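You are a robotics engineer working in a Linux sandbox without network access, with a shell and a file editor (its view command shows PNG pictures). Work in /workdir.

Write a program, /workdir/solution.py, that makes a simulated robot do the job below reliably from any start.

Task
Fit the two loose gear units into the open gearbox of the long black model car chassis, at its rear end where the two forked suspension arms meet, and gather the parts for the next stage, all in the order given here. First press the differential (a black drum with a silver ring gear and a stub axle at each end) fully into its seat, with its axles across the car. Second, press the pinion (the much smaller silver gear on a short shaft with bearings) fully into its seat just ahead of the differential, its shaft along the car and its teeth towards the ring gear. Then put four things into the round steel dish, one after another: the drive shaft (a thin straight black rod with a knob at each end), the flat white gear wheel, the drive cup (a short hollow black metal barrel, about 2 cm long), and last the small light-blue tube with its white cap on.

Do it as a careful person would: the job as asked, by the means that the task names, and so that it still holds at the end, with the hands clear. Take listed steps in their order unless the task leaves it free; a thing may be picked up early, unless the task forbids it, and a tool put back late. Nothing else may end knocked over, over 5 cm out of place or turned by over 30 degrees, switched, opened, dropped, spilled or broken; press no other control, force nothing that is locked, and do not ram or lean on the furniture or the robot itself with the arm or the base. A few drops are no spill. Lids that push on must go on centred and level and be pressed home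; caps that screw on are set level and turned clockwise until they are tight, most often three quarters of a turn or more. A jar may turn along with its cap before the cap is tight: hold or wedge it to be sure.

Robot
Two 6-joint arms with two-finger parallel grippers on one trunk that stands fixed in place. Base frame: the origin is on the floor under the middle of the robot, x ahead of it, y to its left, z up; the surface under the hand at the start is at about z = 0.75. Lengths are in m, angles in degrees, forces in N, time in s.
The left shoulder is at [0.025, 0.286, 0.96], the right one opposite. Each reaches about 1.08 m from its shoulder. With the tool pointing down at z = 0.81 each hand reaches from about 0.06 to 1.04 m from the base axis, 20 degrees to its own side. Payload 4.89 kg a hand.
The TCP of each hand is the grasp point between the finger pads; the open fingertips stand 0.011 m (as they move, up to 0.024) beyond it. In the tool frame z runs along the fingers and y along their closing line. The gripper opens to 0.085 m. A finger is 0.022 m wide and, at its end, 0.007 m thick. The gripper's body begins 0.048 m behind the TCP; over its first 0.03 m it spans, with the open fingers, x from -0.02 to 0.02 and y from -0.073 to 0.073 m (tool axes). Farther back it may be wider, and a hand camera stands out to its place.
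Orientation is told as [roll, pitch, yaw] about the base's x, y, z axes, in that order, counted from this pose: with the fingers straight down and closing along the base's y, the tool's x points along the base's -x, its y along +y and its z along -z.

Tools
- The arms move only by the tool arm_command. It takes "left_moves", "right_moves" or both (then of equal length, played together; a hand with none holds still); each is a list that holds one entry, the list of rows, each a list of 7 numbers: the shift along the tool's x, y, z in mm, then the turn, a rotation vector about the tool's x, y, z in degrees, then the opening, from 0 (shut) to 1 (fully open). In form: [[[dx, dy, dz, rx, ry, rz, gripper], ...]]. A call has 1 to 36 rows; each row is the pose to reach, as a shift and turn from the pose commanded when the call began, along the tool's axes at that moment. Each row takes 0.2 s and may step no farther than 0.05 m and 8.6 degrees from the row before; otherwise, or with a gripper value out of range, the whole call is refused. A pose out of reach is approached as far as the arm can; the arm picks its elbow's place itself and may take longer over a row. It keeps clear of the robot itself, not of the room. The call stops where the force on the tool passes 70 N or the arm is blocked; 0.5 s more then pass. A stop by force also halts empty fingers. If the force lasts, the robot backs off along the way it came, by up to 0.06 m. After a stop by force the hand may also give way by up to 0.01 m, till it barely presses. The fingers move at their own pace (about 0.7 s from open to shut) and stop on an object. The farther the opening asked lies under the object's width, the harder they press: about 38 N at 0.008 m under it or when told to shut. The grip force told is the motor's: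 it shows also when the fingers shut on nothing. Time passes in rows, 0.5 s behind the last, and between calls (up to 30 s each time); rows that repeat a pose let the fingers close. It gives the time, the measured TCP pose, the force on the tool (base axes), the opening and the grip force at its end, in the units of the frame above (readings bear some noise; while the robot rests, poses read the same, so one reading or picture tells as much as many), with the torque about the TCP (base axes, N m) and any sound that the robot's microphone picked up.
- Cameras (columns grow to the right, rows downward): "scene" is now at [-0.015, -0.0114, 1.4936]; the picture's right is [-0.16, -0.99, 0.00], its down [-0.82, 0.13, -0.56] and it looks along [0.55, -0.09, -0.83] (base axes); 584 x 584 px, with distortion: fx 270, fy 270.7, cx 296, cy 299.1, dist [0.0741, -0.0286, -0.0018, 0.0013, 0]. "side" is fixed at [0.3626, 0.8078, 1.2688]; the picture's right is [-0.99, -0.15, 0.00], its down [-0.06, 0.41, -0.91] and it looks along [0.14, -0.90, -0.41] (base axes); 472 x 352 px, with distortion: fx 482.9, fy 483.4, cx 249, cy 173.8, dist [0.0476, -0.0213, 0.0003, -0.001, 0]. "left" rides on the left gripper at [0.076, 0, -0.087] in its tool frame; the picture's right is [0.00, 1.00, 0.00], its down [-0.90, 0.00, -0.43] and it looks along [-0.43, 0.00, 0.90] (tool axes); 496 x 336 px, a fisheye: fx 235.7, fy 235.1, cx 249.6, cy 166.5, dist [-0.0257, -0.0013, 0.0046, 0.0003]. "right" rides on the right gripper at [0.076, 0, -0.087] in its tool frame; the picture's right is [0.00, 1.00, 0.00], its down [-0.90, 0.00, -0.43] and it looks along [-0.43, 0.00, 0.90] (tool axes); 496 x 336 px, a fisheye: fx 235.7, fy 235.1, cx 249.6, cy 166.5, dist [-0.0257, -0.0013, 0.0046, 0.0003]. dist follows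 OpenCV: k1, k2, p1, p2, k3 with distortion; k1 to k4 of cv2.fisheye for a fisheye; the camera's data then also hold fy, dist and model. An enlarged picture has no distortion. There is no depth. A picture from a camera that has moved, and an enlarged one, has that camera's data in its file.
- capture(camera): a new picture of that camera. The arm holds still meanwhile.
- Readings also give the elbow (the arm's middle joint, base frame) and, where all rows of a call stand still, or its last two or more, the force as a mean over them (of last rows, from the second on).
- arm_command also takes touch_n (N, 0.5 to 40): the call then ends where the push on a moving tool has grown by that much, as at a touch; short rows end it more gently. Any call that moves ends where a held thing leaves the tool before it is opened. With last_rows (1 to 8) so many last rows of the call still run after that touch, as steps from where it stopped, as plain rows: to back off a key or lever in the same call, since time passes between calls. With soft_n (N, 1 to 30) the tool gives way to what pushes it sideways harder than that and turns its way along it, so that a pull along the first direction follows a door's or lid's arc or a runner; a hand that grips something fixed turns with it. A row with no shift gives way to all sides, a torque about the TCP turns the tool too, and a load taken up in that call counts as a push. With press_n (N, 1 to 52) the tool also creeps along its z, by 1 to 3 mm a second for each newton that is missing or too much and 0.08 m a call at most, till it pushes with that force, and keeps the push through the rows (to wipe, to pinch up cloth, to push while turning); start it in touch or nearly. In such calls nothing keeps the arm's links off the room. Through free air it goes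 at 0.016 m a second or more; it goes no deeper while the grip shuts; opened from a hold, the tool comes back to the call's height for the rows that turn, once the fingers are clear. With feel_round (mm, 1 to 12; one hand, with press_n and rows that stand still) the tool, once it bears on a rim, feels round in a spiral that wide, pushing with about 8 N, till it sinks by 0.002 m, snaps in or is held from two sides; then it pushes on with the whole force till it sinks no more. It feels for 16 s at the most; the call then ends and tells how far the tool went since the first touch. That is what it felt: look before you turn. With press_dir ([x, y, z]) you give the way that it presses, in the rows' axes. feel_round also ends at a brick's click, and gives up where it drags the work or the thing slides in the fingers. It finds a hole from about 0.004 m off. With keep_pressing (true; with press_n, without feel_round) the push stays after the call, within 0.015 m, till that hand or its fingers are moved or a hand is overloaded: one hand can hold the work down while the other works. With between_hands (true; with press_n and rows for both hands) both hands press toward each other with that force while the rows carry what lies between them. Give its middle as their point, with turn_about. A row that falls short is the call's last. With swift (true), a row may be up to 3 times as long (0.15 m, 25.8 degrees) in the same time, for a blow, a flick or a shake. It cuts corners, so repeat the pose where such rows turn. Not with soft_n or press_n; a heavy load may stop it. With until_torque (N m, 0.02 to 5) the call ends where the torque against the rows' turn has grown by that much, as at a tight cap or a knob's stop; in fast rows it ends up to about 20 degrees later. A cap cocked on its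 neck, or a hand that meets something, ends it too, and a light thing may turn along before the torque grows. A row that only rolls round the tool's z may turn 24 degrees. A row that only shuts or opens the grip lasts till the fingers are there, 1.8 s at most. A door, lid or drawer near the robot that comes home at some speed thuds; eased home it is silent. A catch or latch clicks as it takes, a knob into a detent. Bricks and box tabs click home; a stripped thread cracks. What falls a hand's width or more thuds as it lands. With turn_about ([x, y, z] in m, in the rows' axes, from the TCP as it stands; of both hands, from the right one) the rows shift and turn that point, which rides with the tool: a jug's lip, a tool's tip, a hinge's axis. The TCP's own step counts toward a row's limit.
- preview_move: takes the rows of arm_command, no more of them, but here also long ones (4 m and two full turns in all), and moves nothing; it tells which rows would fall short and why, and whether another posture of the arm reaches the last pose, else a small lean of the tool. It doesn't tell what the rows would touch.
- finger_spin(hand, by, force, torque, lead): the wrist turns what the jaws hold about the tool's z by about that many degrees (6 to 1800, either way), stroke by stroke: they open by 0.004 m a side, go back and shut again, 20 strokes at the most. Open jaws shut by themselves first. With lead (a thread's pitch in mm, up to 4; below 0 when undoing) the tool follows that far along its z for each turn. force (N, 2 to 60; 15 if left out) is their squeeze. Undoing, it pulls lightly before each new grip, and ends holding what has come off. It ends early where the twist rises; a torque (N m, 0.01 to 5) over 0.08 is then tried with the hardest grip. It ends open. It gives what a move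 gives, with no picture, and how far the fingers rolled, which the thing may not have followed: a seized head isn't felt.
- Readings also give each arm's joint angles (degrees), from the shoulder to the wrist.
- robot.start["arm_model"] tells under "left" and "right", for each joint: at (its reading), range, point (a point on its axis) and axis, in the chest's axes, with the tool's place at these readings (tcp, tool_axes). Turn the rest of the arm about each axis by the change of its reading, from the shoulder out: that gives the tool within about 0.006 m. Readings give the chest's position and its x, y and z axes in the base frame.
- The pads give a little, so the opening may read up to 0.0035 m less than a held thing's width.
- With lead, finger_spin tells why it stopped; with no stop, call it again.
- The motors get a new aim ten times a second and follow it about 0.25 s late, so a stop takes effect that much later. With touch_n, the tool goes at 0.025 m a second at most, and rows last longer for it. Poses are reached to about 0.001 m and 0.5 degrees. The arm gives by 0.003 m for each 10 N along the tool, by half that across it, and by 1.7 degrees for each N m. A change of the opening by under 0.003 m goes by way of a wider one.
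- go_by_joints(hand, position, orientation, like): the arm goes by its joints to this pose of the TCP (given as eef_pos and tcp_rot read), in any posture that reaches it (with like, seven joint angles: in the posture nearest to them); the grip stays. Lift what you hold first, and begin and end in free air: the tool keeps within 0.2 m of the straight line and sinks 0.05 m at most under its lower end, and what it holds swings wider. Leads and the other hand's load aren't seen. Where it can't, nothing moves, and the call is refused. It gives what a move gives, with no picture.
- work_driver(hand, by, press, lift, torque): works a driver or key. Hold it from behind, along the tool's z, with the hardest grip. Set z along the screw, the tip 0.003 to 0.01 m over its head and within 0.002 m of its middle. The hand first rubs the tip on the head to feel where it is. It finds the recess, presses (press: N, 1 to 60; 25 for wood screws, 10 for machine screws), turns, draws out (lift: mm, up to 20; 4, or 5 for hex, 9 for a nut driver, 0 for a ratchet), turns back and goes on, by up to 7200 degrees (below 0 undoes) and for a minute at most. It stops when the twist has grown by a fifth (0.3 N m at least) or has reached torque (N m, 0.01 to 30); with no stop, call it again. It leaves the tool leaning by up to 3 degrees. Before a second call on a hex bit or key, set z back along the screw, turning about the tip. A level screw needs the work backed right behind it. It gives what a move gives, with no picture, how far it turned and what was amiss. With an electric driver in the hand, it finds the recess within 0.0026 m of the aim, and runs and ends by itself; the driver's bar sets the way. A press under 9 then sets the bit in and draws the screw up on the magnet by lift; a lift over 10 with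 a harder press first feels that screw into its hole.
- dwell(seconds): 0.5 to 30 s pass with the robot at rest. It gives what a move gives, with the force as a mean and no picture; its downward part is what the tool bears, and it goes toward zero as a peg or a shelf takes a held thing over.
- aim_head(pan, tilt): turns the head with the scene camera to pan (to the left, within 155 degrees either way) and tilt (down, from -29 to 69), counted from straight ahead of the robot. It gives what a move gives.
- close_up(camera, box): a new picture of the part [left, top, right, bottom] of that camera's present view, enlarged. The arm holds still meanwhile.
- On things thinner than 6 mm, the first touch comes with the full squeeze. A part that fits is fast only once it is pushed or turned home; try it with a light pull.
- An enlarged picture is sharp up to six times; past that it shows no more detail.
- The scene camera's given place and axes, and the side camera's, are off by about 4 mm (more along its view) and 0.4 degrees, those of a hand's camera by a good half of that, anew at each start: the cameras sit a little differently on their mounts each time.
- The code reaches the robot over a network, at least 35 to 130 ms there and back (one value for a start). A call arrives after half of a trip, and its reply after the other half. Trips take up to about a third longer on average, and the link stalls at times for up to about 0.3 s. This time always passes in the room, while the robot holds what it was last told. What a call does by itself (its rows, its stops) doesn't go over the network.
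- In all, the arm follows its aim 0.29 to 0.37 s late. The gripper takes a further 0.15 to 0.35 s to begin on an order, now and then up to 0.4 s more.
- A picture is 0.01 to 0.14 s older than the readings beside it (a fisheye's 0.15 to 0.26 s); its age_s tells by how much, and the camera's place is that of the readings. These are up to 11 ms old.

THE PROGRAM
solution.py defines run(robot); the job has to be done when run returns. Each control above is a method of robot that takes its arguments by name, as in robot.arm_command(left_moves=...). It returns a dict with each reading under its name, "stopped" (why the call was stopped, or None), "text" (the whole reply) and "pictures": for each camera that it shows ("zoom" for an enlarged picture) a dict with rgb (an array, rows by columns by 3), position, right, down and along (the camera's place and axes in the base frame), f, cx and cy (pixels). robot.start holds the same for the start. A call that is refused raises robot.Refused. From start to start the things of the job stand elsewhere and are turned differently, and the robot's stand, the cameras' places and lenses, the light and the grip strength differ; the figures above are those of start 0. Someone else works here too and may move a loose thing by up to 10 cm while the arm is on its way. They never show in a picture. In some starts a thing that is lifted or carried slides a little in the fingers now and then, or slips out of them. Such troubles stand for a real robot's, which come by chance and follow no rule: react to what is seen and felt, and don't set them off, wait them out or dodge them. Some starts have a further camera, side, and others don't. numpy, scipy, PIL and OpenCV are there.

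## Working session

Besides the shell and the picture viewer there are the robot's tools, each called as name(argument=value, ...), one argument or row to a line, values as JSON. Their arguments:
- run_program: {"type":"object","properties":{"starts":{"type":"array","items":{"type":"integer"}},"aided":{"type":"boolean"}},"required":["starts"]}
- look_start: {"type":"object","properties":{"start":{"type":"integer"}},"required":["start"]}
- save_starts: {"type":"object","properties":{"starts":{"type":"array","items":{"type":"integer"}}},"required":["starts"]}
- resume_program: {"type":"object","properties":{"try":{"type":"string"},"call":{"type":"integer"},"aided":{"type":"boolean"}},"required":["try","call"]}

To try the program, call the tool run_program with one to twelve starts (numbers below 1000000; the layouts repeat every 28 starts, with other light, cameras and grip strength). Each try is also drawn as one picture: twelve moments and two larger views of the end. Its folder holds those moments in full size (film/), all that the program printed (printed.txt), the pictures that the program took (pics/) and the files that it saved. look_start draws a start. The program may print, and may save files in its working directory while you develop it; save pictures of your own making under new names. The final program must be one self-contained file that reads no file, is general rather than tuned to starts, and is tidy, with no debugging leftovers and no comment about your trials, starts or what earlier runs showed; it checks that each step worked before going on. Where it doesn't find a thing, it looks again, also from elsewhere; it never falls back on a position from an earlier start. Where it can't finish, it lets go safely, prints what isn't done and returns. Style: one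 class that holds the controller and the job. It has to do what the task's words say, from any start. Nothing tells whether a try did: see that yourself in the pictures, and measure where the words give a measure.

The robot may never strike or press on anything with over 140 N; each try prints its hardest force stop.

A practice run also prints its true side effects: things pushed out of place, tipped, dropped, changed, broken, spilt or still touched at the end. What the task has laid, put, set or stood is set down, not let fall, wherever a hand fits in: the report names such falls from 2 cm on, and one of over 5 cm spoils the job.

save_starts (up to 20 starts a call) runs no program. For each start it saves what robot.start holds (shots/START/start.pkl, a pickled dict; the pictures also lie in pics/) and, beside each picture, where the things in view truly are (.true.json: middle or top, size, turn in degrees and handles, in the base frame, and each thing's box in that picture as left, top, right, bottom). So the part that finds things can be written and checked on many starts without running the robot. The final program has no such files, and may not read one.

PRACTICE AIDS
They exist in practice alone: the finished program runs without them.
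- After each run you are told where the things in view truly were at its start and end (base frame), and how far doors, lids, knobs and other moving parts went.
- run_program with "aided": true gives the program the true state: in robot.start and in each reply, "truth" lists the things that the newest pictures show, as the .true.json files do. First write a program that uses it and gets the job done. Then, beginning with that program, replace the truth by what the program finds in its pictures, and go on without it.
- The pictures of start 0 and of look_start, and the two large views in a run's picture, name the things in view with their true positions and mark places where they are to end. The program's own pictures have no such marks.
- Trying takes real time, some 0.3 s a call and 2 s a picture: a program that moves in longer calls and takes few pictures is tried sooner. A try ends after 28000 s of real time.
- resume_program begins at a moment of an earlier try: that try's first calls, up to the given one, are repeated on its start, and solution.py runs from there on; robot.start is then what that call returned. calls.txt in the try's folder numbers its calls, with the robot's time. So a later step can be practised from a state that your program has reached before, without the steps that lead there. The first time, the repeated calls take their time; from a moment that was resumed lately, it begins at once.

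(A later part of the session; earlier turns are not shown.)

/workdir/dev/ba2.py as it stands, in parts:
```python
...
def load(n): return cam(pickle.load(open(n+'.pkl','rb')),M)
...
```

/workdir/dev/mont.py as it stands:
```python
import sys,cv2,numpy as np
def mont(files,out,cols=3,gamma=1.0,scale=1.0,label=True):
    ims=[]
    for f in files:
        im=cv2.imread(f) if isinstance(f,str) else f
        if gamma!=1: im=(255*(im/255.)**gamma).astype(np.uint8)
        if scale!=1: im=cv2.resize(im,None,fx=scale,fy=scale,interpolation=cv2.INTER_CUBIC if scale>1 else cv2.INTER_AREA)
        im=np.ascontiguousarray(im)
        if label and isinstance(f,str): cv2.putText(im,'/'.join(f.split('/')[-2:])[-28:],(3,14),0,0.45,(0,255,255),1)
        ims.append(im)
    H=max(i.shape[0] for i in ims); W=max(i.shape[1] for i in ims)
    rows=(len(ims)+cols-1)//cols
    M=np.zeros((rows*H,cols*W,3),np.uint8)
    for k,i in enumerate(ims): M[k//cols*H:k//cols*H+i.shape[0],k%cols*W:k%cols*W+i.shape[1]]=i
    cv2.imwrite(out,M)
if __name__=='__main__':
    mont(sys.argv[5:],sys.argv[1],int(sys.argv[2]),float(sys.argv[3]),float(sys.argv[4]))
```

View /workdir/v/a.png

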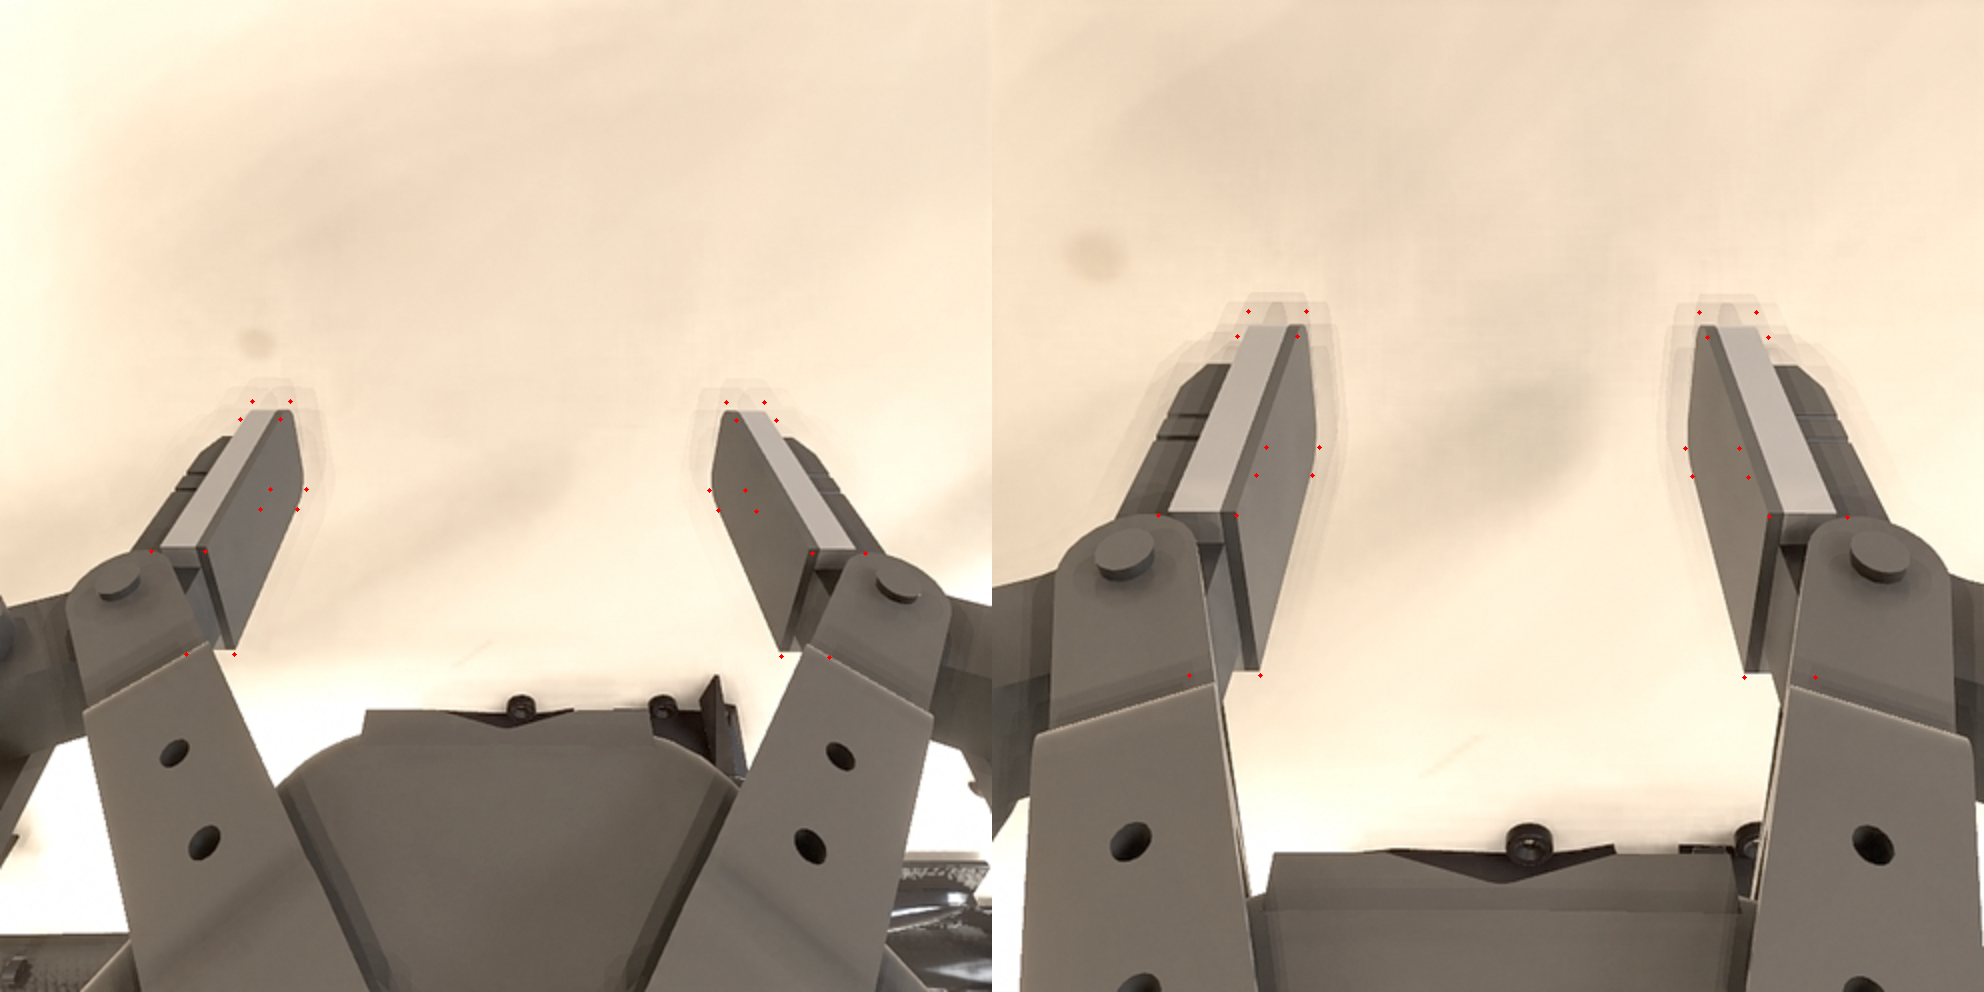

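```bash
cd /workdir; cat > dev/p1.py <<'E'
"""Seat the differential and the pinion in the gearbox, then gather four parts in the dish."""
from collections import namedtuple

import cv2
import numpy as np
from scipy import ndimage
from scipy.spatial.transform import Rotation

MM = 0.001
UP = np.array([0.0, 0.0, 1.0])


# ---------------------------------------------------------------- poses (4 x 4 matrices)

def shift(x=0.0, y=0.0, z=0.0):
    pose = np.eye(4)
    pose[:3, 3] = x, y, z
    return pose


def turn(x=0.0, y=0.0, z=0.0):
    """The turn by a rotation vector in degrees."""
    pose = np.eye(4)
    pose[:3, :3] = Rotation.from_rotvec([x, y, z], degrees=True).as_matrix()
    return pose


def rotation_vector(pose):
    return Rotation.from_matrix(pose[:3, :3]).as_rotvec(degrees=True)


def place(pose):
    return pose[:3, 3].copy()


def heading(pose):
    return np.degrees(np.arctan2(pose[1, 0], pose[0, 0]))


def carried(pose, points):
    return np.asarray(points) @ pose[:3, :3].T + pose[:3, 3]


def wrap(angle):
    return (angle + 180.0) % 360.0 - 180.0


def length(vector):
    return np.linalg.norm(vector, axis=-1)


inverse = np.linalg.inv
E
cat > dev/p3.py <<'E'


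# ---------------------------------------------------------------- finding shapes in pictures

View = namedtuple("View", "rgb pose lens")      # an undistorted picture, its camera's pose and matrix


def project(view, points):
    rays = carried(inverse(view.pose), points) @ view.lens.T
    return rays[..., :2] / rays[..., 2:]


def pixels_per_metre(view, point):
    return view.lens[0, 0] / carried(inverse(view.pose), point)[2]


def extent(shape):
    return max(length(corners).max() for corners, _ in shape.pieces)


def lying(shape, x, y, floor, yaw):
    return shift(x, y, floor + shape.rest) @ turn(z=yaw) @ turn(y=-shape.slope)


def shade(shape, view, blur):
    """The smoothed picture in the measure in which the shape's dark parts stand out."""
    rgb = cv2.GaussianBlur(view.rgb.astype(np.float32), (0, 0), max(blur, 0.6)) + 8.0
    return rgb[..., 0] / rgb[..., 2] if shape.blue else rgb.mean(axis=2)


def outline(shape, pose, view, screens=()):
    """Points on the shape's visible edges, their normals in the picture, and the sign of the
    step in brightness along these (0 where it may go either way)."""
    pieces = [(carried(pose, corners), tone) for corners, tone in shape.pieces]
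    if not shape.flat:
        pieces.sort(key=lambda piece: -length(piece[0].mean(axis=0) - place(view.pose)))
    spread = project(view, np.vstack([corners for corners, _ in pieces]))
    scale = 300.0 / np.ptp(spread, axis=0).max()
    origin = spread.min(axis=0) - 10.0 / scale
    canvas = np.full((320, 320), BACKDROP, np.uint8)
    samples = []
    for corners, tone in pieces + [(corners, HIDDEN) for corners in screens]:
        flat = (project(view, corners) - origin) * scale
        hull = cv2.convexHull(flat.astype(np.float32), returnPoints=False).ravel()
        cv2.fillConvexPoly(canvas, np.rint(flat[hull] * 16).astype(np.int32), tone, shift=4)
        if tone == HIDDEN:
            continue
        following = np.roll(hull, -1)
        sides = flat[following] - flat[hull]
        ends = np.cumsum(length(sides))
        along = np.arange(1.5, ends[-1], shape.spacing)
        side = np.searchsorted(ends, along)
        back = ((ends[side] - along) / length(sides)[side])[:, None]
        points = corners[following][side] * (1 - back) + corners[hull][side] * back
        normals = sides[side][:, ::-1] * [1, -1] / length(sides)[side][:, None]
        samples.append((points, normals, np.full(len(side), tone)))
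    points, normals, tones = (np.concatenate(column) for column in zip(*samples))
    flat = (project(view, points) - origin) * scale
    inside, outside, beyond = (canvas[tuple(np.rint(flat + step * normals).astype(int).T[::-1])]
                               for step in (-1.5, 2.0, 6.0))
    keep = (inside == tones) & (outside != tones) & (outside != HIDDEN) & (beyond != HIDDEN)
    signs = np.sign(np.where(outside == BACKDROP, shape.backdrop, outside).astype(int) - tones)
    return points[keep], normals[keep], signs[keep]


def seek_edges(image, pixels, normals, signs, reach):
    """Offset (pixels) and relative steepness of the best edge on each normal."""
    offsets = np.arange(-np.ceil(reach) - 1, np.ceil(reach) + 1.1, 0.5)
    path = pixels[:, None] + offsets[None, :, None] * normals[:, None]
    profile = ndimage.map_coordinates(image, [path[..., 1], path[..., 0]], order=1, mode="nearest")
    slope = np.zeros_like(profile)
    slope[:, 1:-1] = profile[:, 2:] - profile[:, :-2]
    slope = np.where(signs[:, None] == 0, np.abs(slope), slope * signs[:, None])
    peaks = (slope >= np.roll(slope, 1, axis=1)) & (slope >= np.roll(slope, -1, axis=1))
    merit = peaks * slope / profile * np.exp(-0.7 * (offsets / reach) ** 2)
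    rows, best = np.arange(len(pixels)), np.argmax(merit[:, 2:-2], axis=1) + 2
    before, top, after = (slope[rows, best + step] for step in (-1, 0, 1))
    between = np.clip((after - before) / np.maximum(4 * top - 2 * before - 2 * after, 1e-9), -0.5, 0.5)
    return offsets[best] + 0.5 * between, np.maximum(top, 0) * peaks[rows, best] / profile[rows, best]


def fit(shape, guess, views, slack, screens=(), reach=2.5 * MM):
    """Moves the shape onto the edges in the views. slack tells how far it may shift (mm) and turn
    (degrees) along the guess's level axes. Gives the pose and the share of its edges that are seen."""
    axes = turn(z=heading(guess))
    slack = np.array(slack, float) * [MM, MM, MM, 1, 1, 1]

    def moved(change):
        step = change * slack
        return (shift(*place(guess)) @ axes @ shift(*step[:3]) @ turn(*step[3:])
                @ axes.T @ shift(*-place(guess)) @ guess)

    scales = [pixels_per_metre(view, place(guess)) for view in views]
    blurs = [max(shape.grain * scale, 0.7) for scale in scales]
    images = [shade(shape, view, blur) for view, blur in zip(views, blurs)]
    change, seen = np.zeros(6), []
    for narrowing in (1, 1, 0.7, 0.5, 0.35, 0.25, 0.2, 0.2):
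        pose = moved(change)
        nudges = [moved(change + 1e-3 * unit) @ inverse(pose) for unit in np.eye(6)]
        terms, seen = [], []
        for view, image, scale, blur in zip(views, images, scales, blurs):
            points, normals, signs = outline(shape, pose, view, screens)
            if len(points) < 10:
                return guess, 0.0
            pixels = project(view, points)
            tolerance = max(1.3 * blur, 0.4 * MM * scale)
            window = max(reach * narrowing * scale, 2 * tolerance)
            offsets, steepness = seek_edges(image, pixels, normals, signs, window)
            sure = np.minimum(steepness * 2.5 * np.hypot(blur, 1.0) / shape.contrast, 1.0)
            worth = np.where(signs == 0, 0.25, 1.0)
            slopes = np.stack([((project(view, carried(nudge, points)) - pixels) * normals).sum(axis=1)
                               for nudge in nudges], axis=1) / 1e-3
            unit = window / 6
            terms.append((slopes / unit, offsets / unit, 30 * sure ** 2 * worth / worth.sum()))
            seen.append(np.average(sure * (np.abs(offsets) < tolerance), weights=worth))
        slopes, offsets, weights = (np.concatenate(column) for column in zip(*terms))
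        step = np.zeros(6)
        for leniency in (6, 4, 3, 2, 2):
            trust = weights / (1 + ((offsets - slopes @ step) / leniency) ** 2) ** 2
            step = np.linalg.solve((slopes.T * trust) @ slopes + np.eye(6), (slopes.T * trust) @ offsets - change)
        change += step
    return moved(change), float(np.mean(seen))


def candidates(shape, view, poses, radius, screens=(), count=3):
    """Slides each of the poses, which share one place, up to radius over the level plane; gives
    the best few matches of the shape's edge directions with the picture's."""
    centre, eye = place(poses[0]), place(view.pose)
    step = max(extent(shape) / 40, 0.8 / pixels_per_metre(view, centre))
    margin = int(1.5 * extent(shape) / step) + 2
    half = int(radius / step) + margin
    focal = (eye[2] - centre[2]) / step
    lens = np.array([[focal, 0, half - (centre[0] - eye[0]) / step],
                     [0, focal, half + (centre[1] - eye[1]) / step], [0, 0, 1]])
    above = View(None, shift(*eye) @ turn(x=180), lens)
    warp = lens @ above.pose[:3, :3].T @ view.pose[:3, :3] @ inverse(view.lens)
    image = np.log(shade(shape, view, 0.5 * step * pixels_per_metre(view, centre)))
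    image = cv2.warpPerspective(image, warp, (2 * half + 1, 2 * half + 1), borderValue=np.nan)
    down, right = np.nan_to_num(np.gradient(cv2.GaussianBlur(image, (0, 0), 1.1)))
    angle, size = np.arctan2(down, right), np.hypot(down, right)
    field = (size / (size + shape.contrast / 5))[..., None] * np.dstack(
        [np.cos(angle), np.sin(angle), np.cos(2 * angle), np.sin(2 * angle)])
    scores = []
    for pose in poses:
        points, normals, signs = outline(shape, pose, above, screens)
        angle, either = np.arctan2(normals[:, 1], normals[:, 0]), 0.5 * (signs == 0)
        votes = np.stack([signs * np.cos(angle), signs * np.sin(angle),
                          either * np.cos(2 * angle), either * np.sin(2 * angle)], axis=1)
        template = np.zeros((2 * margin + 1, 2 * margin + 1, 4), np.float32)
        cells = np.clip(np.rint(project(above, points)).astype(int) - half + margin, 0, 2 * margin)
        np.add.at(template, (cells[:, 1], cells[:, 0]), votes / max(length(votes).sum(), 1))
        scores.append(cv2.matchTemplate(field.astype(np.float32), template, cv2.TM_CCORR))
    best, which = np.max(scores, axis=0), np.argmax(scores, axis=0)
    rows, columns = np.nonzero((best == ndimage.maximum_filter(best, 7)) & (best > 0.15))
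    peaks = sorted(zip(best[rows, columns], rows, columns), reverse=True)[:count]
    return [shift((column + margin - half) * step, (half - margin - row) * step) @ poses[which[row, column]]
            for _, row, column in peaks]


def search(shape, view, centre, floor, radius, yaws=None, screens=()):
    """The best pose of the shape lying on a floor near centre, and the share of its edges seen."""
    if yaws is None:
        yaws = np.arange(0, shape.period, 6)
    poses = [lying(shape, centre[0], centre[1], floor, yaw) for yaw in yaws]
    slack = (20, 20, 0.3, 0, 0, 10 * (shape.period > 1))
    fits = [fit(shape, pose, [view], slack, screens, max(2 * MM, extent(shape) / 15))
            for pose in candidates(shape, view, poses, radius, screens)]
    return max(fits, key=lambda found: found[1], default=(None, 0.0))
E
cat > dev/p2.py <<'E'


# ---------------------------------------------------------------- the things, as convex pieces (mm)

BACKDROP, DARK, LIGHT, HIDDEN = range(4)

# pieces: (corners, tone); rest: the origin's height as the thing lies; slope: the rise of its x axis;
# period: the turn after which it looks the same; grain: the finest detail that counts; contrast: the
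# relative step of a clear edge; backdrop: the tone around it; flat: the pieces are drawn in their order.
Shape = namedtuple("Shape", "pieces rest slope period grain contrast backdrop flat blue spacing",
                   defaults=(0.0, 0.0, 360, 0.1 * MM, 0.5, LIGHT, False, False, 4.0))
CIRCLE = np.exp(2j * np.pi * np.arange(40) / 40)


def ring(x, radius, height=None):
    return np.stack([np.full(40, x), radius * CIRCLE.real, (height or radius) * CIRCLE.imag], axis=1) * MM


def cone(x0, radius0, x1, radius1, tone):
    return np.vstack([ring(x0, radius0), ring(x1, radius1)]), tone


def ball(x, radius):
    return np.vstack([ring(x + radius * c.real, radius * c.imag) for c in CIRCLE[2:20:2]]), DARK


def disc(x, y, z, radius, tone):
    return np.stack([x + radius * CIRCLE.real, y + radius * CIRCLE.imag, np.full(40, z)], axis=1) * MM, tone


def block(xs, ys, zs, tone):
    return np.array([[x, y, z] for x in xs for y in ys for z in zs]) * MM, tone


SHAPES = {
    "differential": Shape([cone(-31.2, 4.8, -18.2, 4.8, DARK), cone(-18, 6, -14, 6, LIGHT),
                           cone(-14, 4.4, -10.5, 4.8, DARK), cone(-10.5, 6, -8.5, 11.7, DARK),
                           cone(-8.5, 11.9, 7.5, 12, DARK), cone(7.5, 17, 11.5, 17, LIGHT),
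                           cone(14, 6, 18, 6, LIGHT), cone(18.2, 4.8, 31.2, 4.8, DARK)],
                          rest=14.2 * MM, slope=17.0),
    "pinion": Shape([cone(-15.7, 2.85, -4.5, 2.85, DARK), cone(-4.5, 5.8, 4.5, 5.8, LIGHT),
                     cone(6.5, 5.7, 11.8, 3.6, LIGHT)], rest=5.7 * MM),
    "drive shaft": Shape([cone(-27, 2, 27, 2, DARK), ball(-29, 3), ball(29, 3)], rest=3 * MM, period=180),
    "drive cup": Shape([cone(-9, 6, 9, 6, DARK)], rest=6 * MM, period=180),
    "white gear": Shape([disc(0, 0, 0, 10.8, LIGHT), disc(0, 0, 0, 2.5, DARK)], rest=5 * MM, period=1,
                        grain=0.7 * MM, contrast=0.08, backdrop=DARK, flat=True),
    "tube": Shape([(np.vstack([ring(-35, 10, 0.6), ring(12, 7)]), DARK), cone(12, 7, 16, 4, DARK)],
                  rest=5.5 * MM, slope=4.0, grain=0.5 * MM, contrast=0.25, blue=True),
    "dish": Shape([disc(0, 0, 0, 50.5, LIGHT)], rest=20 * MM, period=1, grain=0.6 * MM, contrast=0.1),
}
GEARBOX = Shape([disc(x, y, 0, 1.5, DARK) for x, y in ((-21.5, -23), (21.5, -23), (-25.5, 21), (25.5, 21))],
                rest=31.7 * MM, spacing=2.0)


def fingertip(width):
    """How far the fingertips stand beyond the TCP at an opening."""
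    return np.sqrt(0.057 ** 2 - (width / 2 - 0.0055) ** 2) - 0.0329


def pads(width, a=10.75, top=37.3, sag=3.2, end=0.0, gap=0.0, thick=1.3):
    """The two rubber pads in the tool frame."""
    face = [(x * a, -sag * x * x - end) for x in np.linspace(-1, 1, 11)] + [(a, -top), (-a, -top)]
    return Shape([(np.array([[x * MM, side * (width / 2 + y * MM), fingertip(width) + z * MM]
                             for x, z in face for y in (gap, gap + thick)]), DARK) for side in (-1, 1)],
                 contrast=0.2, spacing=2.0)
E
cat > dev/vis.py <<'E'
import sys,pickle,json,glob,time; sys.path.insert(0,'dev')
exec(open('dev/p1.py').read()+open('dev/p2.py').read()+open('dev/p3.py').read())
from mont import mont
np.set_printoptions(precision=2,suppress=True,linewidth=200)
DOWN=turn(y=180)
MOUNT=shift(0.0757,0,-0.087)@turn(y=-25.5)@turn(z=90)
def toolpose(r,h):
    T=shift(*r[h+'_eef_pos']); T[:3,:3]=Rotation.from_euler('xyz',r[h+'_tcp_rot'],degrees=True).as_matrix(); return T@DOWN
def K(p): return np.array([[p['f'],0,p['cx']],[0,p['f'],p['cy']],[0,0,1]])
def ld(f,h=None,mount=MOUNT):
    d=pickle.load(open(f+'.pkl','rb')); p=d['pic']
    if h: T=toolpose(d['read'],h)@mount
    else: T=shift(*p['position']); T[:3,:3]=np.array([p['right'],p['down'],p['along']]).T
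    return View(p['rgb'],T,K(p)),d['read']
def draw(view,items,z=1,gamma=0.8,crop=None):
    im=cv2.resize(np.ascontiguousarray((255*(view.rgb[...,::-1]/255)**gamma).astype(np.uint8)),None,fx=z,fy=z,interpolation=cv2.INTER_CUBIC)
    for it in items:
        shape,pose=it[:2]
        if pose is None: continue
        P,n,s=outline(shape,pose,view,*it[2:])
        for u,k in zip((project(view,P)+.5)*z-.5,s): cv2.circle(im,tuple(int(round(v*4)) for v in u),4,[(0,255,255),(0,0,255),(255,128,0)][k],-1,cv2.LINE_AA,2)
    if crop is not None:
        u=(project(view,crop[0])+.5)*z-.5; im=cv2.getRectSubPix(im,(crop[1],crop[1]),tuple(u))
    return im
M0=shift(.00268,-.00017,-.00339)@shift(0.0757,0,-0.087)@turn(.229,-.022,0)@turn(y=-25.5)@turn(z=90)
E
cat > dev/t3.py <<'E'
from vis import *
from scipy.optimize import least_squares
print(MOUNT)
V=[]
for n in('f100z','f80z','f60z','f45z','f30z'):
    v,r=ld(glob.glob(f'runs/00[45]_start0/{n}.pkl')[0][:-4],'right',M0); V.append((v._replace(pose=M0),r['right_width']))
x=np.array([10.75,37.3,3.2,0,0,1.3])
for it in range(6):
    A=[];B=[]
    for v,w in V:
        sh=pads(w,*x); P,n,s=outline(sh,np.eye(4),v); u=project(v,P)
        off,st=seek_edges(shade(sh,v,.7),u,n,s,2.5); ok=st>0.04; q=(u+off[:,None]*n)[ok]; side=(P[ok,1]>0).astype(int)
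        A.append((v,w,q,side))
    def res(x):
        o=[]
        for v,w,q,side in A:
            H=[cv2.convexHull(project(v,c).astype(np.float32)) for c,_ in pads(w,*x).pieces]
            o+=[cv2.pointPolygonTest(H[k],tuple(p),True)/pixels_per_metre(v,[0,0,0])*1000 for p,k in zip(q,side)]
        return np.array(o)
    r=least_squares(lambda y:res(y-10),x+10,diff_step=1e-3,loss='cauchy',f_scale=.1); x=r.x-10; print(x,np.median(abs(r.fun)))
ims=[]
for v,w in V:
    sh=pads(w,*x); T,s=fit(sh,np.eye(4),[v],(5,5,5,0,0,0),reach=.001); T2,s2=fit(sh,np.eye(4),[v],(5,5,5,3,3,3),reach=.001); print(w,place(T)*1000,s,place(T2)*1000,rotation_vector(T2))
    ims.append(draw(v,[(sh,T)],2)[250:750])
mont(ims[::2],'v/a.png',2)
E
python3 dev/t3.py
```

```text
[[ 0.   -0.9  -0.43  0.08]
 [ 1.    0.    0.    0.  ]
 [ 0.   -0.43  0.9  -0.09]
 [ 0.    0.    0.    1.  ]]
[11.01 36.86  4.22 -1.41  0.03  1.56] 0.1066236887265222
[11.02 36.84  4.28 -1.44  0.03  1.57] 0.11481964914809695
[11.01 36.84  4.29 -1.43  0.03  1.57] 0.11347163154665378
[11.01 36.84  4.29 -1.43  0.03  1.57] 0.11463488895533169
[11.01 36.84  4.29 -1.43  0.03  1.57] 0.11465577925896014
[11.01 36.84  4.29 -1.43  0.03  1.57] 0.11465051686604241
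0.0852 [ 0.1  -0.15  0.17] 0.9829288213175231 [ 0.1  -0.14  0.17] [ 0.   -0.02  0.05]
0.0684 [-0.08 -0.15  0.26] 0.9838709677419355 [-0.08 -0.15  0.26] [ 0.01 -0.09  0.  ]
0.0511 [ 0.27 -0.11 -0.3 ] 1.0 [ 0.27 -0.11 -0.3 ] [-0.02 -0.18 -0.  ]
0.0385 [-0.32 -0.09  0.31] 0.9935632221578446 [-0.32 -0.09  0.31] [-0.02  0.02 -0.02]
0.0252 [ 0.3  -0.09 -0.36] 0.9792663476874003 [ 0.32 -0.09 -0.38] [-0.03 -0.52 -0.01]
```

View /workdir/v/a.png

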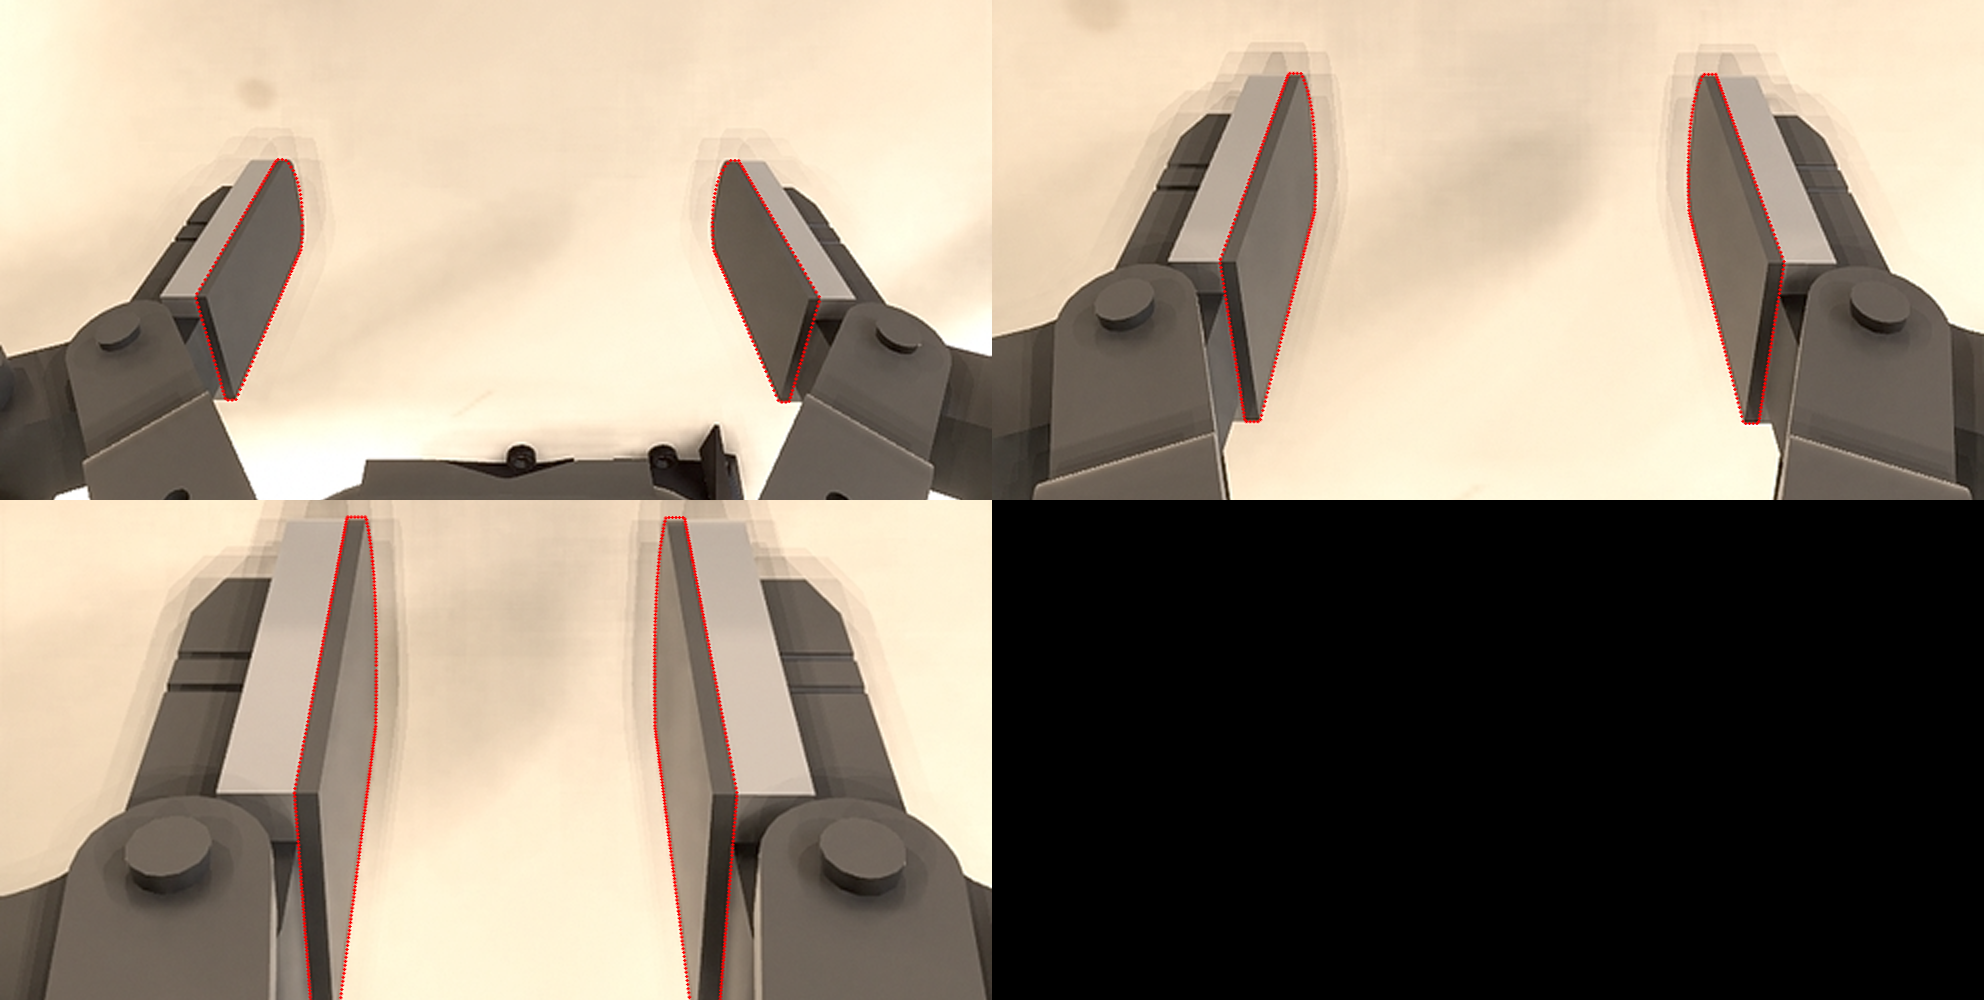

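```bash
cd /workdir; sed -i "s/p\['cx'\]\],\[0,p\['f'\],p\['cy'\]\]/p['cx']-.5],[0,p['f'],p['cy']-.5]/" dev/vis.py; python3 dev/t3.py | tail -6; cat > dev/t4.py <<'E'
from vis import *
N={'diff':'differential','pinion':'pinion','shaft':'drive shaft','dish':'dish','gear':'white gear','cup':'drive cup','tube':'tube'}
TN={'shaft':'drive shaft','dish':'steel parts dish','gear':'spur gear','cup':'drive cup','tube':'thread lock tube'}
def truth(st):
    T={t['name']:np.array(t['centre']) for t in json.load(open(f'runs/009_start{st}/head.json'))}
    o={k:T[v] for k,v in TN.items()}; o['diff']=o['cup']+[-.19,-.182,.008]; o['pinion']=o['cup']+[-.204,-.082,0]; o['chassis']=T['model car chassis']; return o
if __name__=='__main__':
  ims=[]
  for st in(1,3,4,8,22,26):
    T=truth(st)
    for k,n in N.items():
        out=f'{st} {k:7s}'
        for w,rad in(('t',.015),('w',.08)):
            v,r=ld(f'runs/009_start{st}/{k}_{w}'); t=time.time()
            P,s=search(SHAPES[n],v,T[k]+[.005,-.005,0],.75,rad)
            out+=f'  {(place(P)-T[k])*1000} {heading(P):.1f} s={s:.2f} t={time.time()-t:.1f}' if P is not None else ' none'
            if w=='t' and st==int(sys.argv[1]): ims.append(draw(v,[(SHAPES[n],P)]))
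        print(out)
  mont(ims,'v/a.png',4)
E
python3 dev/t4.py 4
```

```text
[10.91 36.75  3.99 -1.05 -0.01  1.63] 0.07389597226940048
0.0852 [-0.02  0.02  0.04] 0.9754478383114051 [-0.03  0.01  0.04] [-0.05 -0.06 -0.05]
0.0684 [-0.17  0.    0.17] 0.9773462783171522 [-0.17 -0.01  0.17] [-0.03 -0.05 -0.04]
0.0511 [ 0.2  0.  -0.4] 0.9994010583172724 [ 0.21 -0.   -0.39] [-0.07 -0.13 -0.04]
0.0385 [-0.34  0.    0.29] 0.9960552268244576 [-0.34 -0.    0.29] [-0.06  0.02 -0.05]
0.0252 [ 0.24 -0.02 -0.48] 0.9781224977317773 [ 0.25 -0.02 -0.49] [-0.05 -0.18 -0.04]
1 diff     [-2.27 -1.41  0.06] -0.4 s=0.80 t=0.7  [-2.34  0.02  0.16] -0.3 s=0.82 t=1.2
1 pinion   [-2.58 -1.3  -0.45] 89.5 s=0.87 t=0.6  [-2.57  0.19 -0.38] 89.5 s=0.82 t=1.7
1 shaft    [-2.61 -1.41  0.03] 146.6 s=0.55 t=0.2  [-2.75  0.01 -0.08] 146.8 s=1.00 t=0.7
1 dish     [-2.96 -1.21 11.59] 0.0 s=0.85 t=0.1  [-2.24  1.37 10.18] 0.0 s=0.68 t=0.1
1 gear     [-0.74  1.28  3.24] 0.0 s=0.93 t=0.2  [-1.53  2.    3.12] 0.0 s=0.67 t=0.1
1 cup      [-0.04  0.84  0.2 ] 140.4 s=0.68 t=0.4  [-1.34  1.43  0.27] 137.1 s=1.00 t=1.5
1 tube     [ 14.2  -10.77  -0.51] -46.5 s=0.49 t=0.4  [-9.87 13.74 -0.5 ] 130.4 s=0.58 t=1.0
3 diff     [ 0.05 -1.28 -0.09] -0.1 s=0.76 t=0.7  [ 0.23 -0.22  0.1 ] -0.2 s=0.83 t=1.5
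3 pinion   [-0.6  -0.97 -0.44] 90.0 s=0.88 t=0.7  [-0.26 -0.22 -0.4 ] 90.4 s=0.83 t=1.5
3 shaft    [-0.25 -1.41 -0.16] 30.2 s=0.62 t=0.3  [-0.17 -0.19 -0.16] 30.3 s=1.00 t=0.6
3 dish     [-2.05 -1.43 10.92] 0.0 s=0.61 t=0.0  [-0.56 -0.16 10.55] 0.0 s=0.73 t=0.1
3 gear     [-1.3   1.06  3.22] 0.0 s=0.99 t=0.1  [0.17 1.33 3.21] 0.0 s=1.00 t=0.1
3 cup      [-1.1   1.04 -0.12] 137.2 s=0.96 t=0.4  [-0.09  1.09 -0.27] 137.1 s=0.98 t=1.9
3 tube     [-2.48  5.27 -0.43] 133.8 s=0.53 t=0.6  [-8.64 13.22 -0.51] 130.7 s=0.58 t=1.2
4 diff     [ 3.39 -0.95 -0.03] -0.0 s=0.63 t=0.8  [ 3.61 -1.63  0.07] -0.1 s=0.80 t=1.7
4 pinion   [ 2.48 -0.66 -0.49] 90.0 s=0.86 t=0.8  [ 2.86 -1.25 -0.37] 89.9 s=0.80 t=2.0
4 shaft    [ 3.05 -1.48 -0.08] 85.2 s=0.53 t=0.3  [ 2.93 -1.49 -0.15] 85.0 s=1.00 t=0.9
4 dish     [ 2.38 -1.49 10.8 ] 0.0 s=0.91 t=0.1  [ 2.61 -2.01 11.07] 0.0 s=0.91 t=0.1
4 gear     [-1.17  2.85  3.27] 0.0 s=0.98 t=0.2  [-0.4   3.15  3.13] 0.0 s=0.70 t=0.2
4 cup      [-0.55  2.65  0.21] 140.0 s=0.74 t=0.5  [-0.55  3.15  0.19] 137.2 s=1.00 t=1.8
4 tube     [13.73 -8.74 -0.5 ] -46.3 s=0.48 t=0.5  [-8.66 15.1  -0.5 ] 130.4 s=0.57 t=1.2
8 diff     [-1.13  0.1  -0.  ] -0.1 s=0.55 t=0.8  [0.08 0.97 0.05] -0.2 s=0.71 t=1.6
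8 pinion   [-1.74  0.48 -0.48] 89.9 s=0.75 t=0.7  [-0.8   1.1  -0.39] 90.4 s=0.76 t=1.6
8 shaft    [-1.24  0.15 -0.01] 127.8 s=0.51 t=0.2  [-0.39  0.83 -0.1 ] 127.8 s=0.96 t=0.7
8 dish     [-2.56  0.18 10.87] 0.0 s=1.00 t=0.0  [-0.7   0.29 10.51] 0.0 s=0.94 t=0.1
8 gear     [ 0.07 -2.23  3.17] 0.0 s=0.79 t=0.1  [ 0.31 -2.09  3.11] 0.0 s=0.58 t=0.2
8 cup      [ 1.06 -2.7   0.22] 138.6 s=0.87 t=0.5  [ 0.35 -2.52  0.07] 137.3 s=1.00 t=1.7
8 tube     [ 15.51 -13.93  -0.5 ] -46.3 s=0.48 t=0.5  [-8.52  9.72 -0.5 ] 130.6 s=0.58 t=1.1
22 diff     [-0.42  0.75 -0.01] -0.2 s=0.83 t=0.7  [0.4  1.14 0.18] -0.4 s=0.76 t=1.3
22 pinion   [-0.88  0.8  -0.46] 89.7 s=0.88 t=0.8  [-0.06  1.   -0.38] 89.6 s=0.82 t=1.7
22 shaft    [-0.77  0.84  0.09] 145.6 s=0.93 t=0.3  [-0.05  1.01 -0.04] 145.5 s=1.00 t=0.7
22 dish     [-1.61 -0.58 10.33] 0.0 s=0.52 t=0.0  [-1.58 -0.17 10.18] 0.0 s=0.48 t=0.1
22 gear     [-2.06 -0.38  3.17] 0.0 s=0.67 t=0.2  [-2.75  0.85  3.13] 0.0 s=0.67 t=0.1
22 cup      [-1.42 -0.78  0.19] 140.4 s=0.68 t=0.5  [-2.42  0.23  0.09] 137.2 s=1.00 t=1.6
22 tube     [ 13.1  -12.45  -0.5 ] -46.1 s=0.48 t=0.5  [-11.82  13.04  -0.5 ] 130.6 s=0.57 t=1.1
26 diff     [ 2.14 -3.13 -0.14] 0.1 s=0.76 t=0.6  [ 1.29 -3.92  0.01] -0.0 s=0.78 t=1.4
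26 pinion   [ 1.8  -3.11 -0.48] 90.1 s=0.86 t=0.6  [ 1.18 -3.97 -0.38] 89.9 s=0.78 t=1.6
26 shaft    [ 1.97 -3.38 -0.08] 38.7 s=0.61 t=0.3  [ 0.96 -4.07 -0.14] 38.6 s=0.99 t=0.6
26 dish     [ 1.67 -3.2  11.61] 0.0 s=0.98 t=0.1  [ 1.95 -4.62 10.35] 0.0 s=0.62 t=0.1
26 gear     [-1.88 -2.74  3.12] 0.0 s=0.49 t=0.1  [-2.95 -1.45  3.08] 0.0 s=0.37 t=0.1
26 cup      [-1.4  -2.93  0.22] 140.1 s=0.70 t=0.4  [-3.38 -1.93  0.05] 137.2 s=1.00 t=1.4
26 tube     [ 10.4  -11.23  -0.48] -45.9 s=0.48 t=0.5  [-13.16  11.6   -0.5 ] 130.7 s=0.56 t=1.2
```

View /workdir/v/a.png

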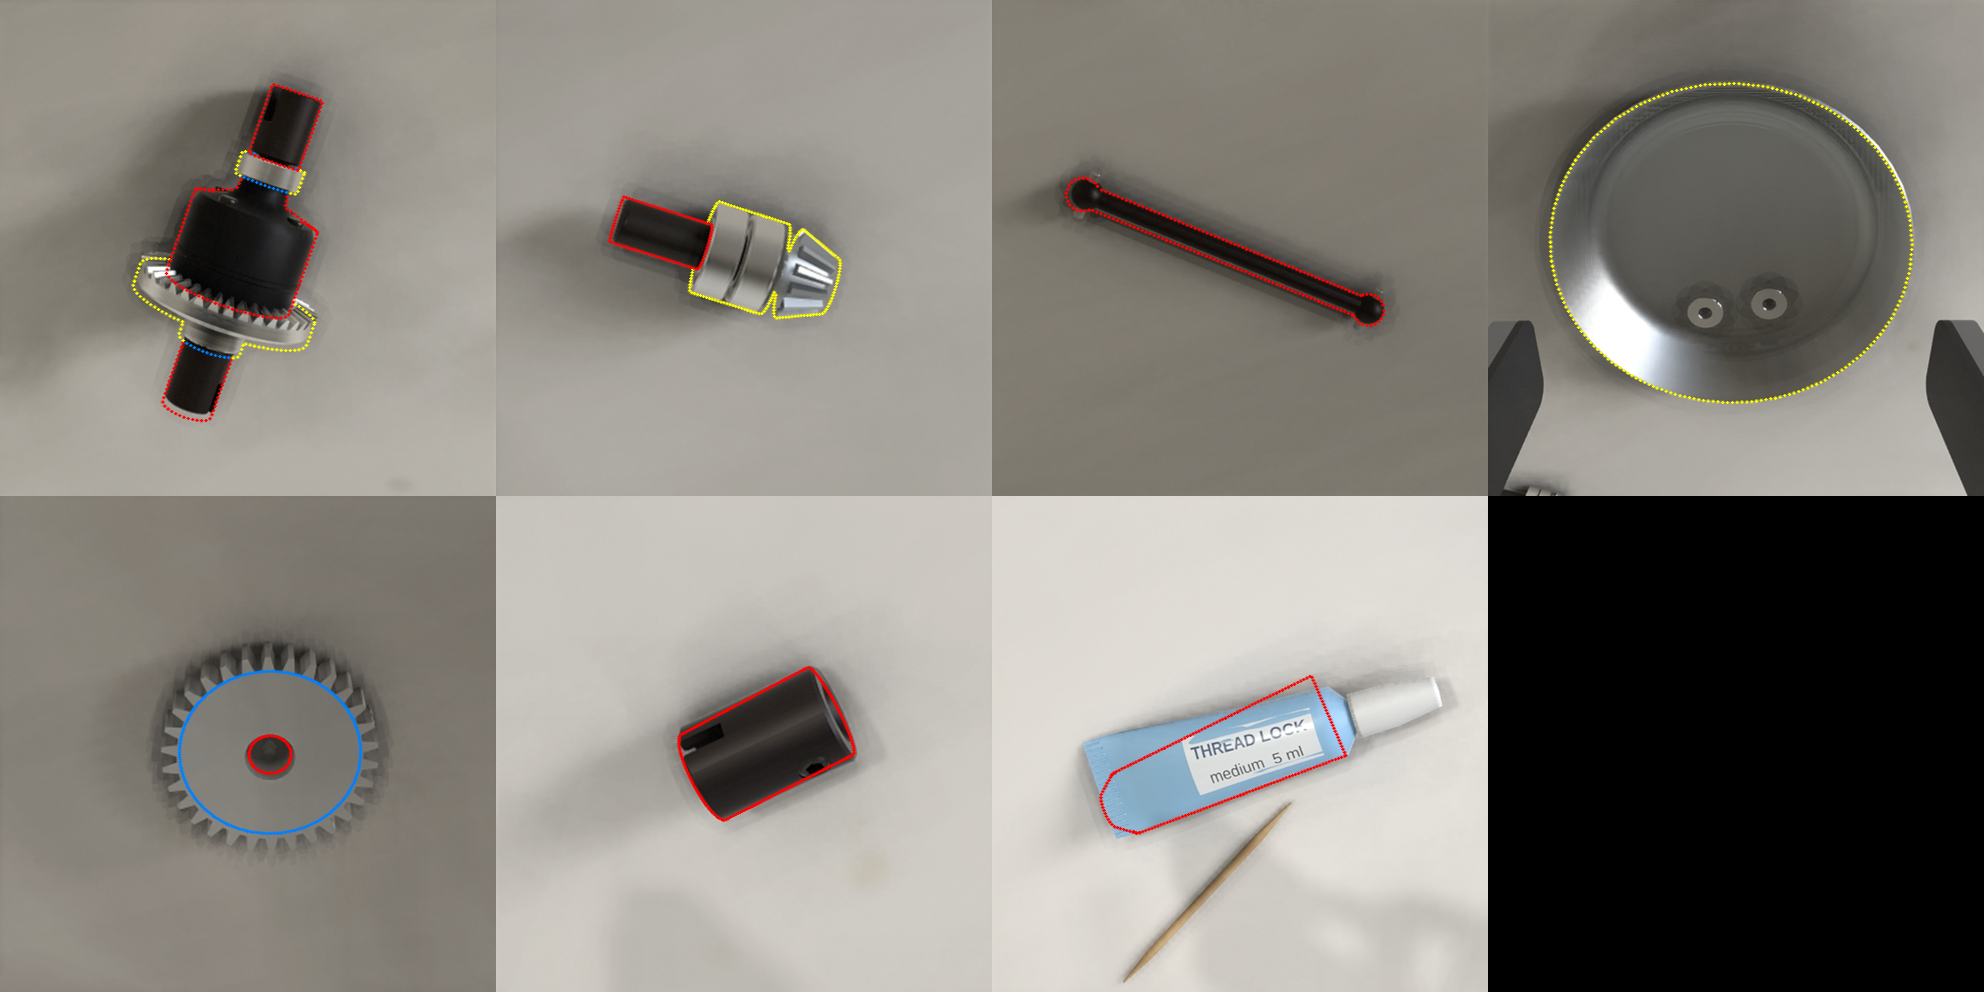

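```bash
cd /workdir; cat >> dev/vis.py <<'E'
def plan(view,T,xs,ys,res,step,gamma=.7):
    gx=np.arange(xs[0],xs[1],res); gy=np.arange(ys[0],ys[1],res); X,Y=np.meshgrid(gx,gy)
    uv=project(view,carried(T,np.stack([X,Y,0*X],-1)*MM)).astype(np.float32)
    im=np.ascontiguousarray((255*(cv2.remap(view.rgb,uv[...,0],uv[...,1],cv2.INTER_CUBIC)[...,::-1]/255)**gamma).astype(np.uint8)); o=im.copy()
    for x in range(int(np.ceil(xs[0]/step))*step,xs[1],step):
        k=int(round((x-xs[0])/res)); cv2.line(o,(k,0),(k,9999),(0,255,0)); cv2.putText(o,str(x),(k+1,10),0,.33,(0,0,255));cv2.putText(im,str(x),(k+1,10),0,.33,(0,0,255))
    for y in range(int(np.ceil(ys[0]/step))*step,ys[1],step):
        k=int(round((y-ys[0])/res)); cv2.line(o,(0,k),(9999,k),(0,255,0)); cv2.putText(o,str(y),(0,k-1),0,.33,(0,0,255));cv2.putText(im,str(y),(0,k-1),0,.33,(0,0,255))
    return cv2.addWeighted(im,.75,o,.25,0)
E
cat > dev/t5.py <<'E'
from t4 import *
T=truth(1)
v,_=ld('runs/009_start1/head4'); v3,_=ld('runs/009_start1/head3')
E=[]
for k in('cup','diff','pinion'):
    P,s=search(SHAPES[N[k]],v,[.8,-.07],.75,.25); print(k,(place(P)-T[k])*1000,s); E.append(place(P)-T[k])
e=E[0]*[1,1,0]
G=shift(.89269,-.0349,.752)@turn(z=.72+90)
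a=plan(v._replace(pose=shift(*-e)@v.pose),G,(-240,90),(-130,110),.3,20); b=plan(v3._replace(pose=shift(*-e)@v.pose),G,(-460,-240),(-130,110),.3,20)
v,_=ld('runs/009_start3/tube_t'); c=plan(v,shift(*truth(3)['tube']+[-.001,.001,0])@turn(z=129),(-50,50),(-16,16),.08,5,1)
mont([np.hstack([b,a]),c],'v/a.png',1)
im=cv2.imread('v/a.png'); cv2.imwrite('v/a.png',im[:1200])
E
python3 dev/t5.py
```

```text
cup [ -7.62 -11.35  -0.04] 0.9898710181759551
diff [-6.68 -8.54  0.15] 0.758961583928999
pinion [384.2   -3.77  -0.3 ] 0.724259856346502
```

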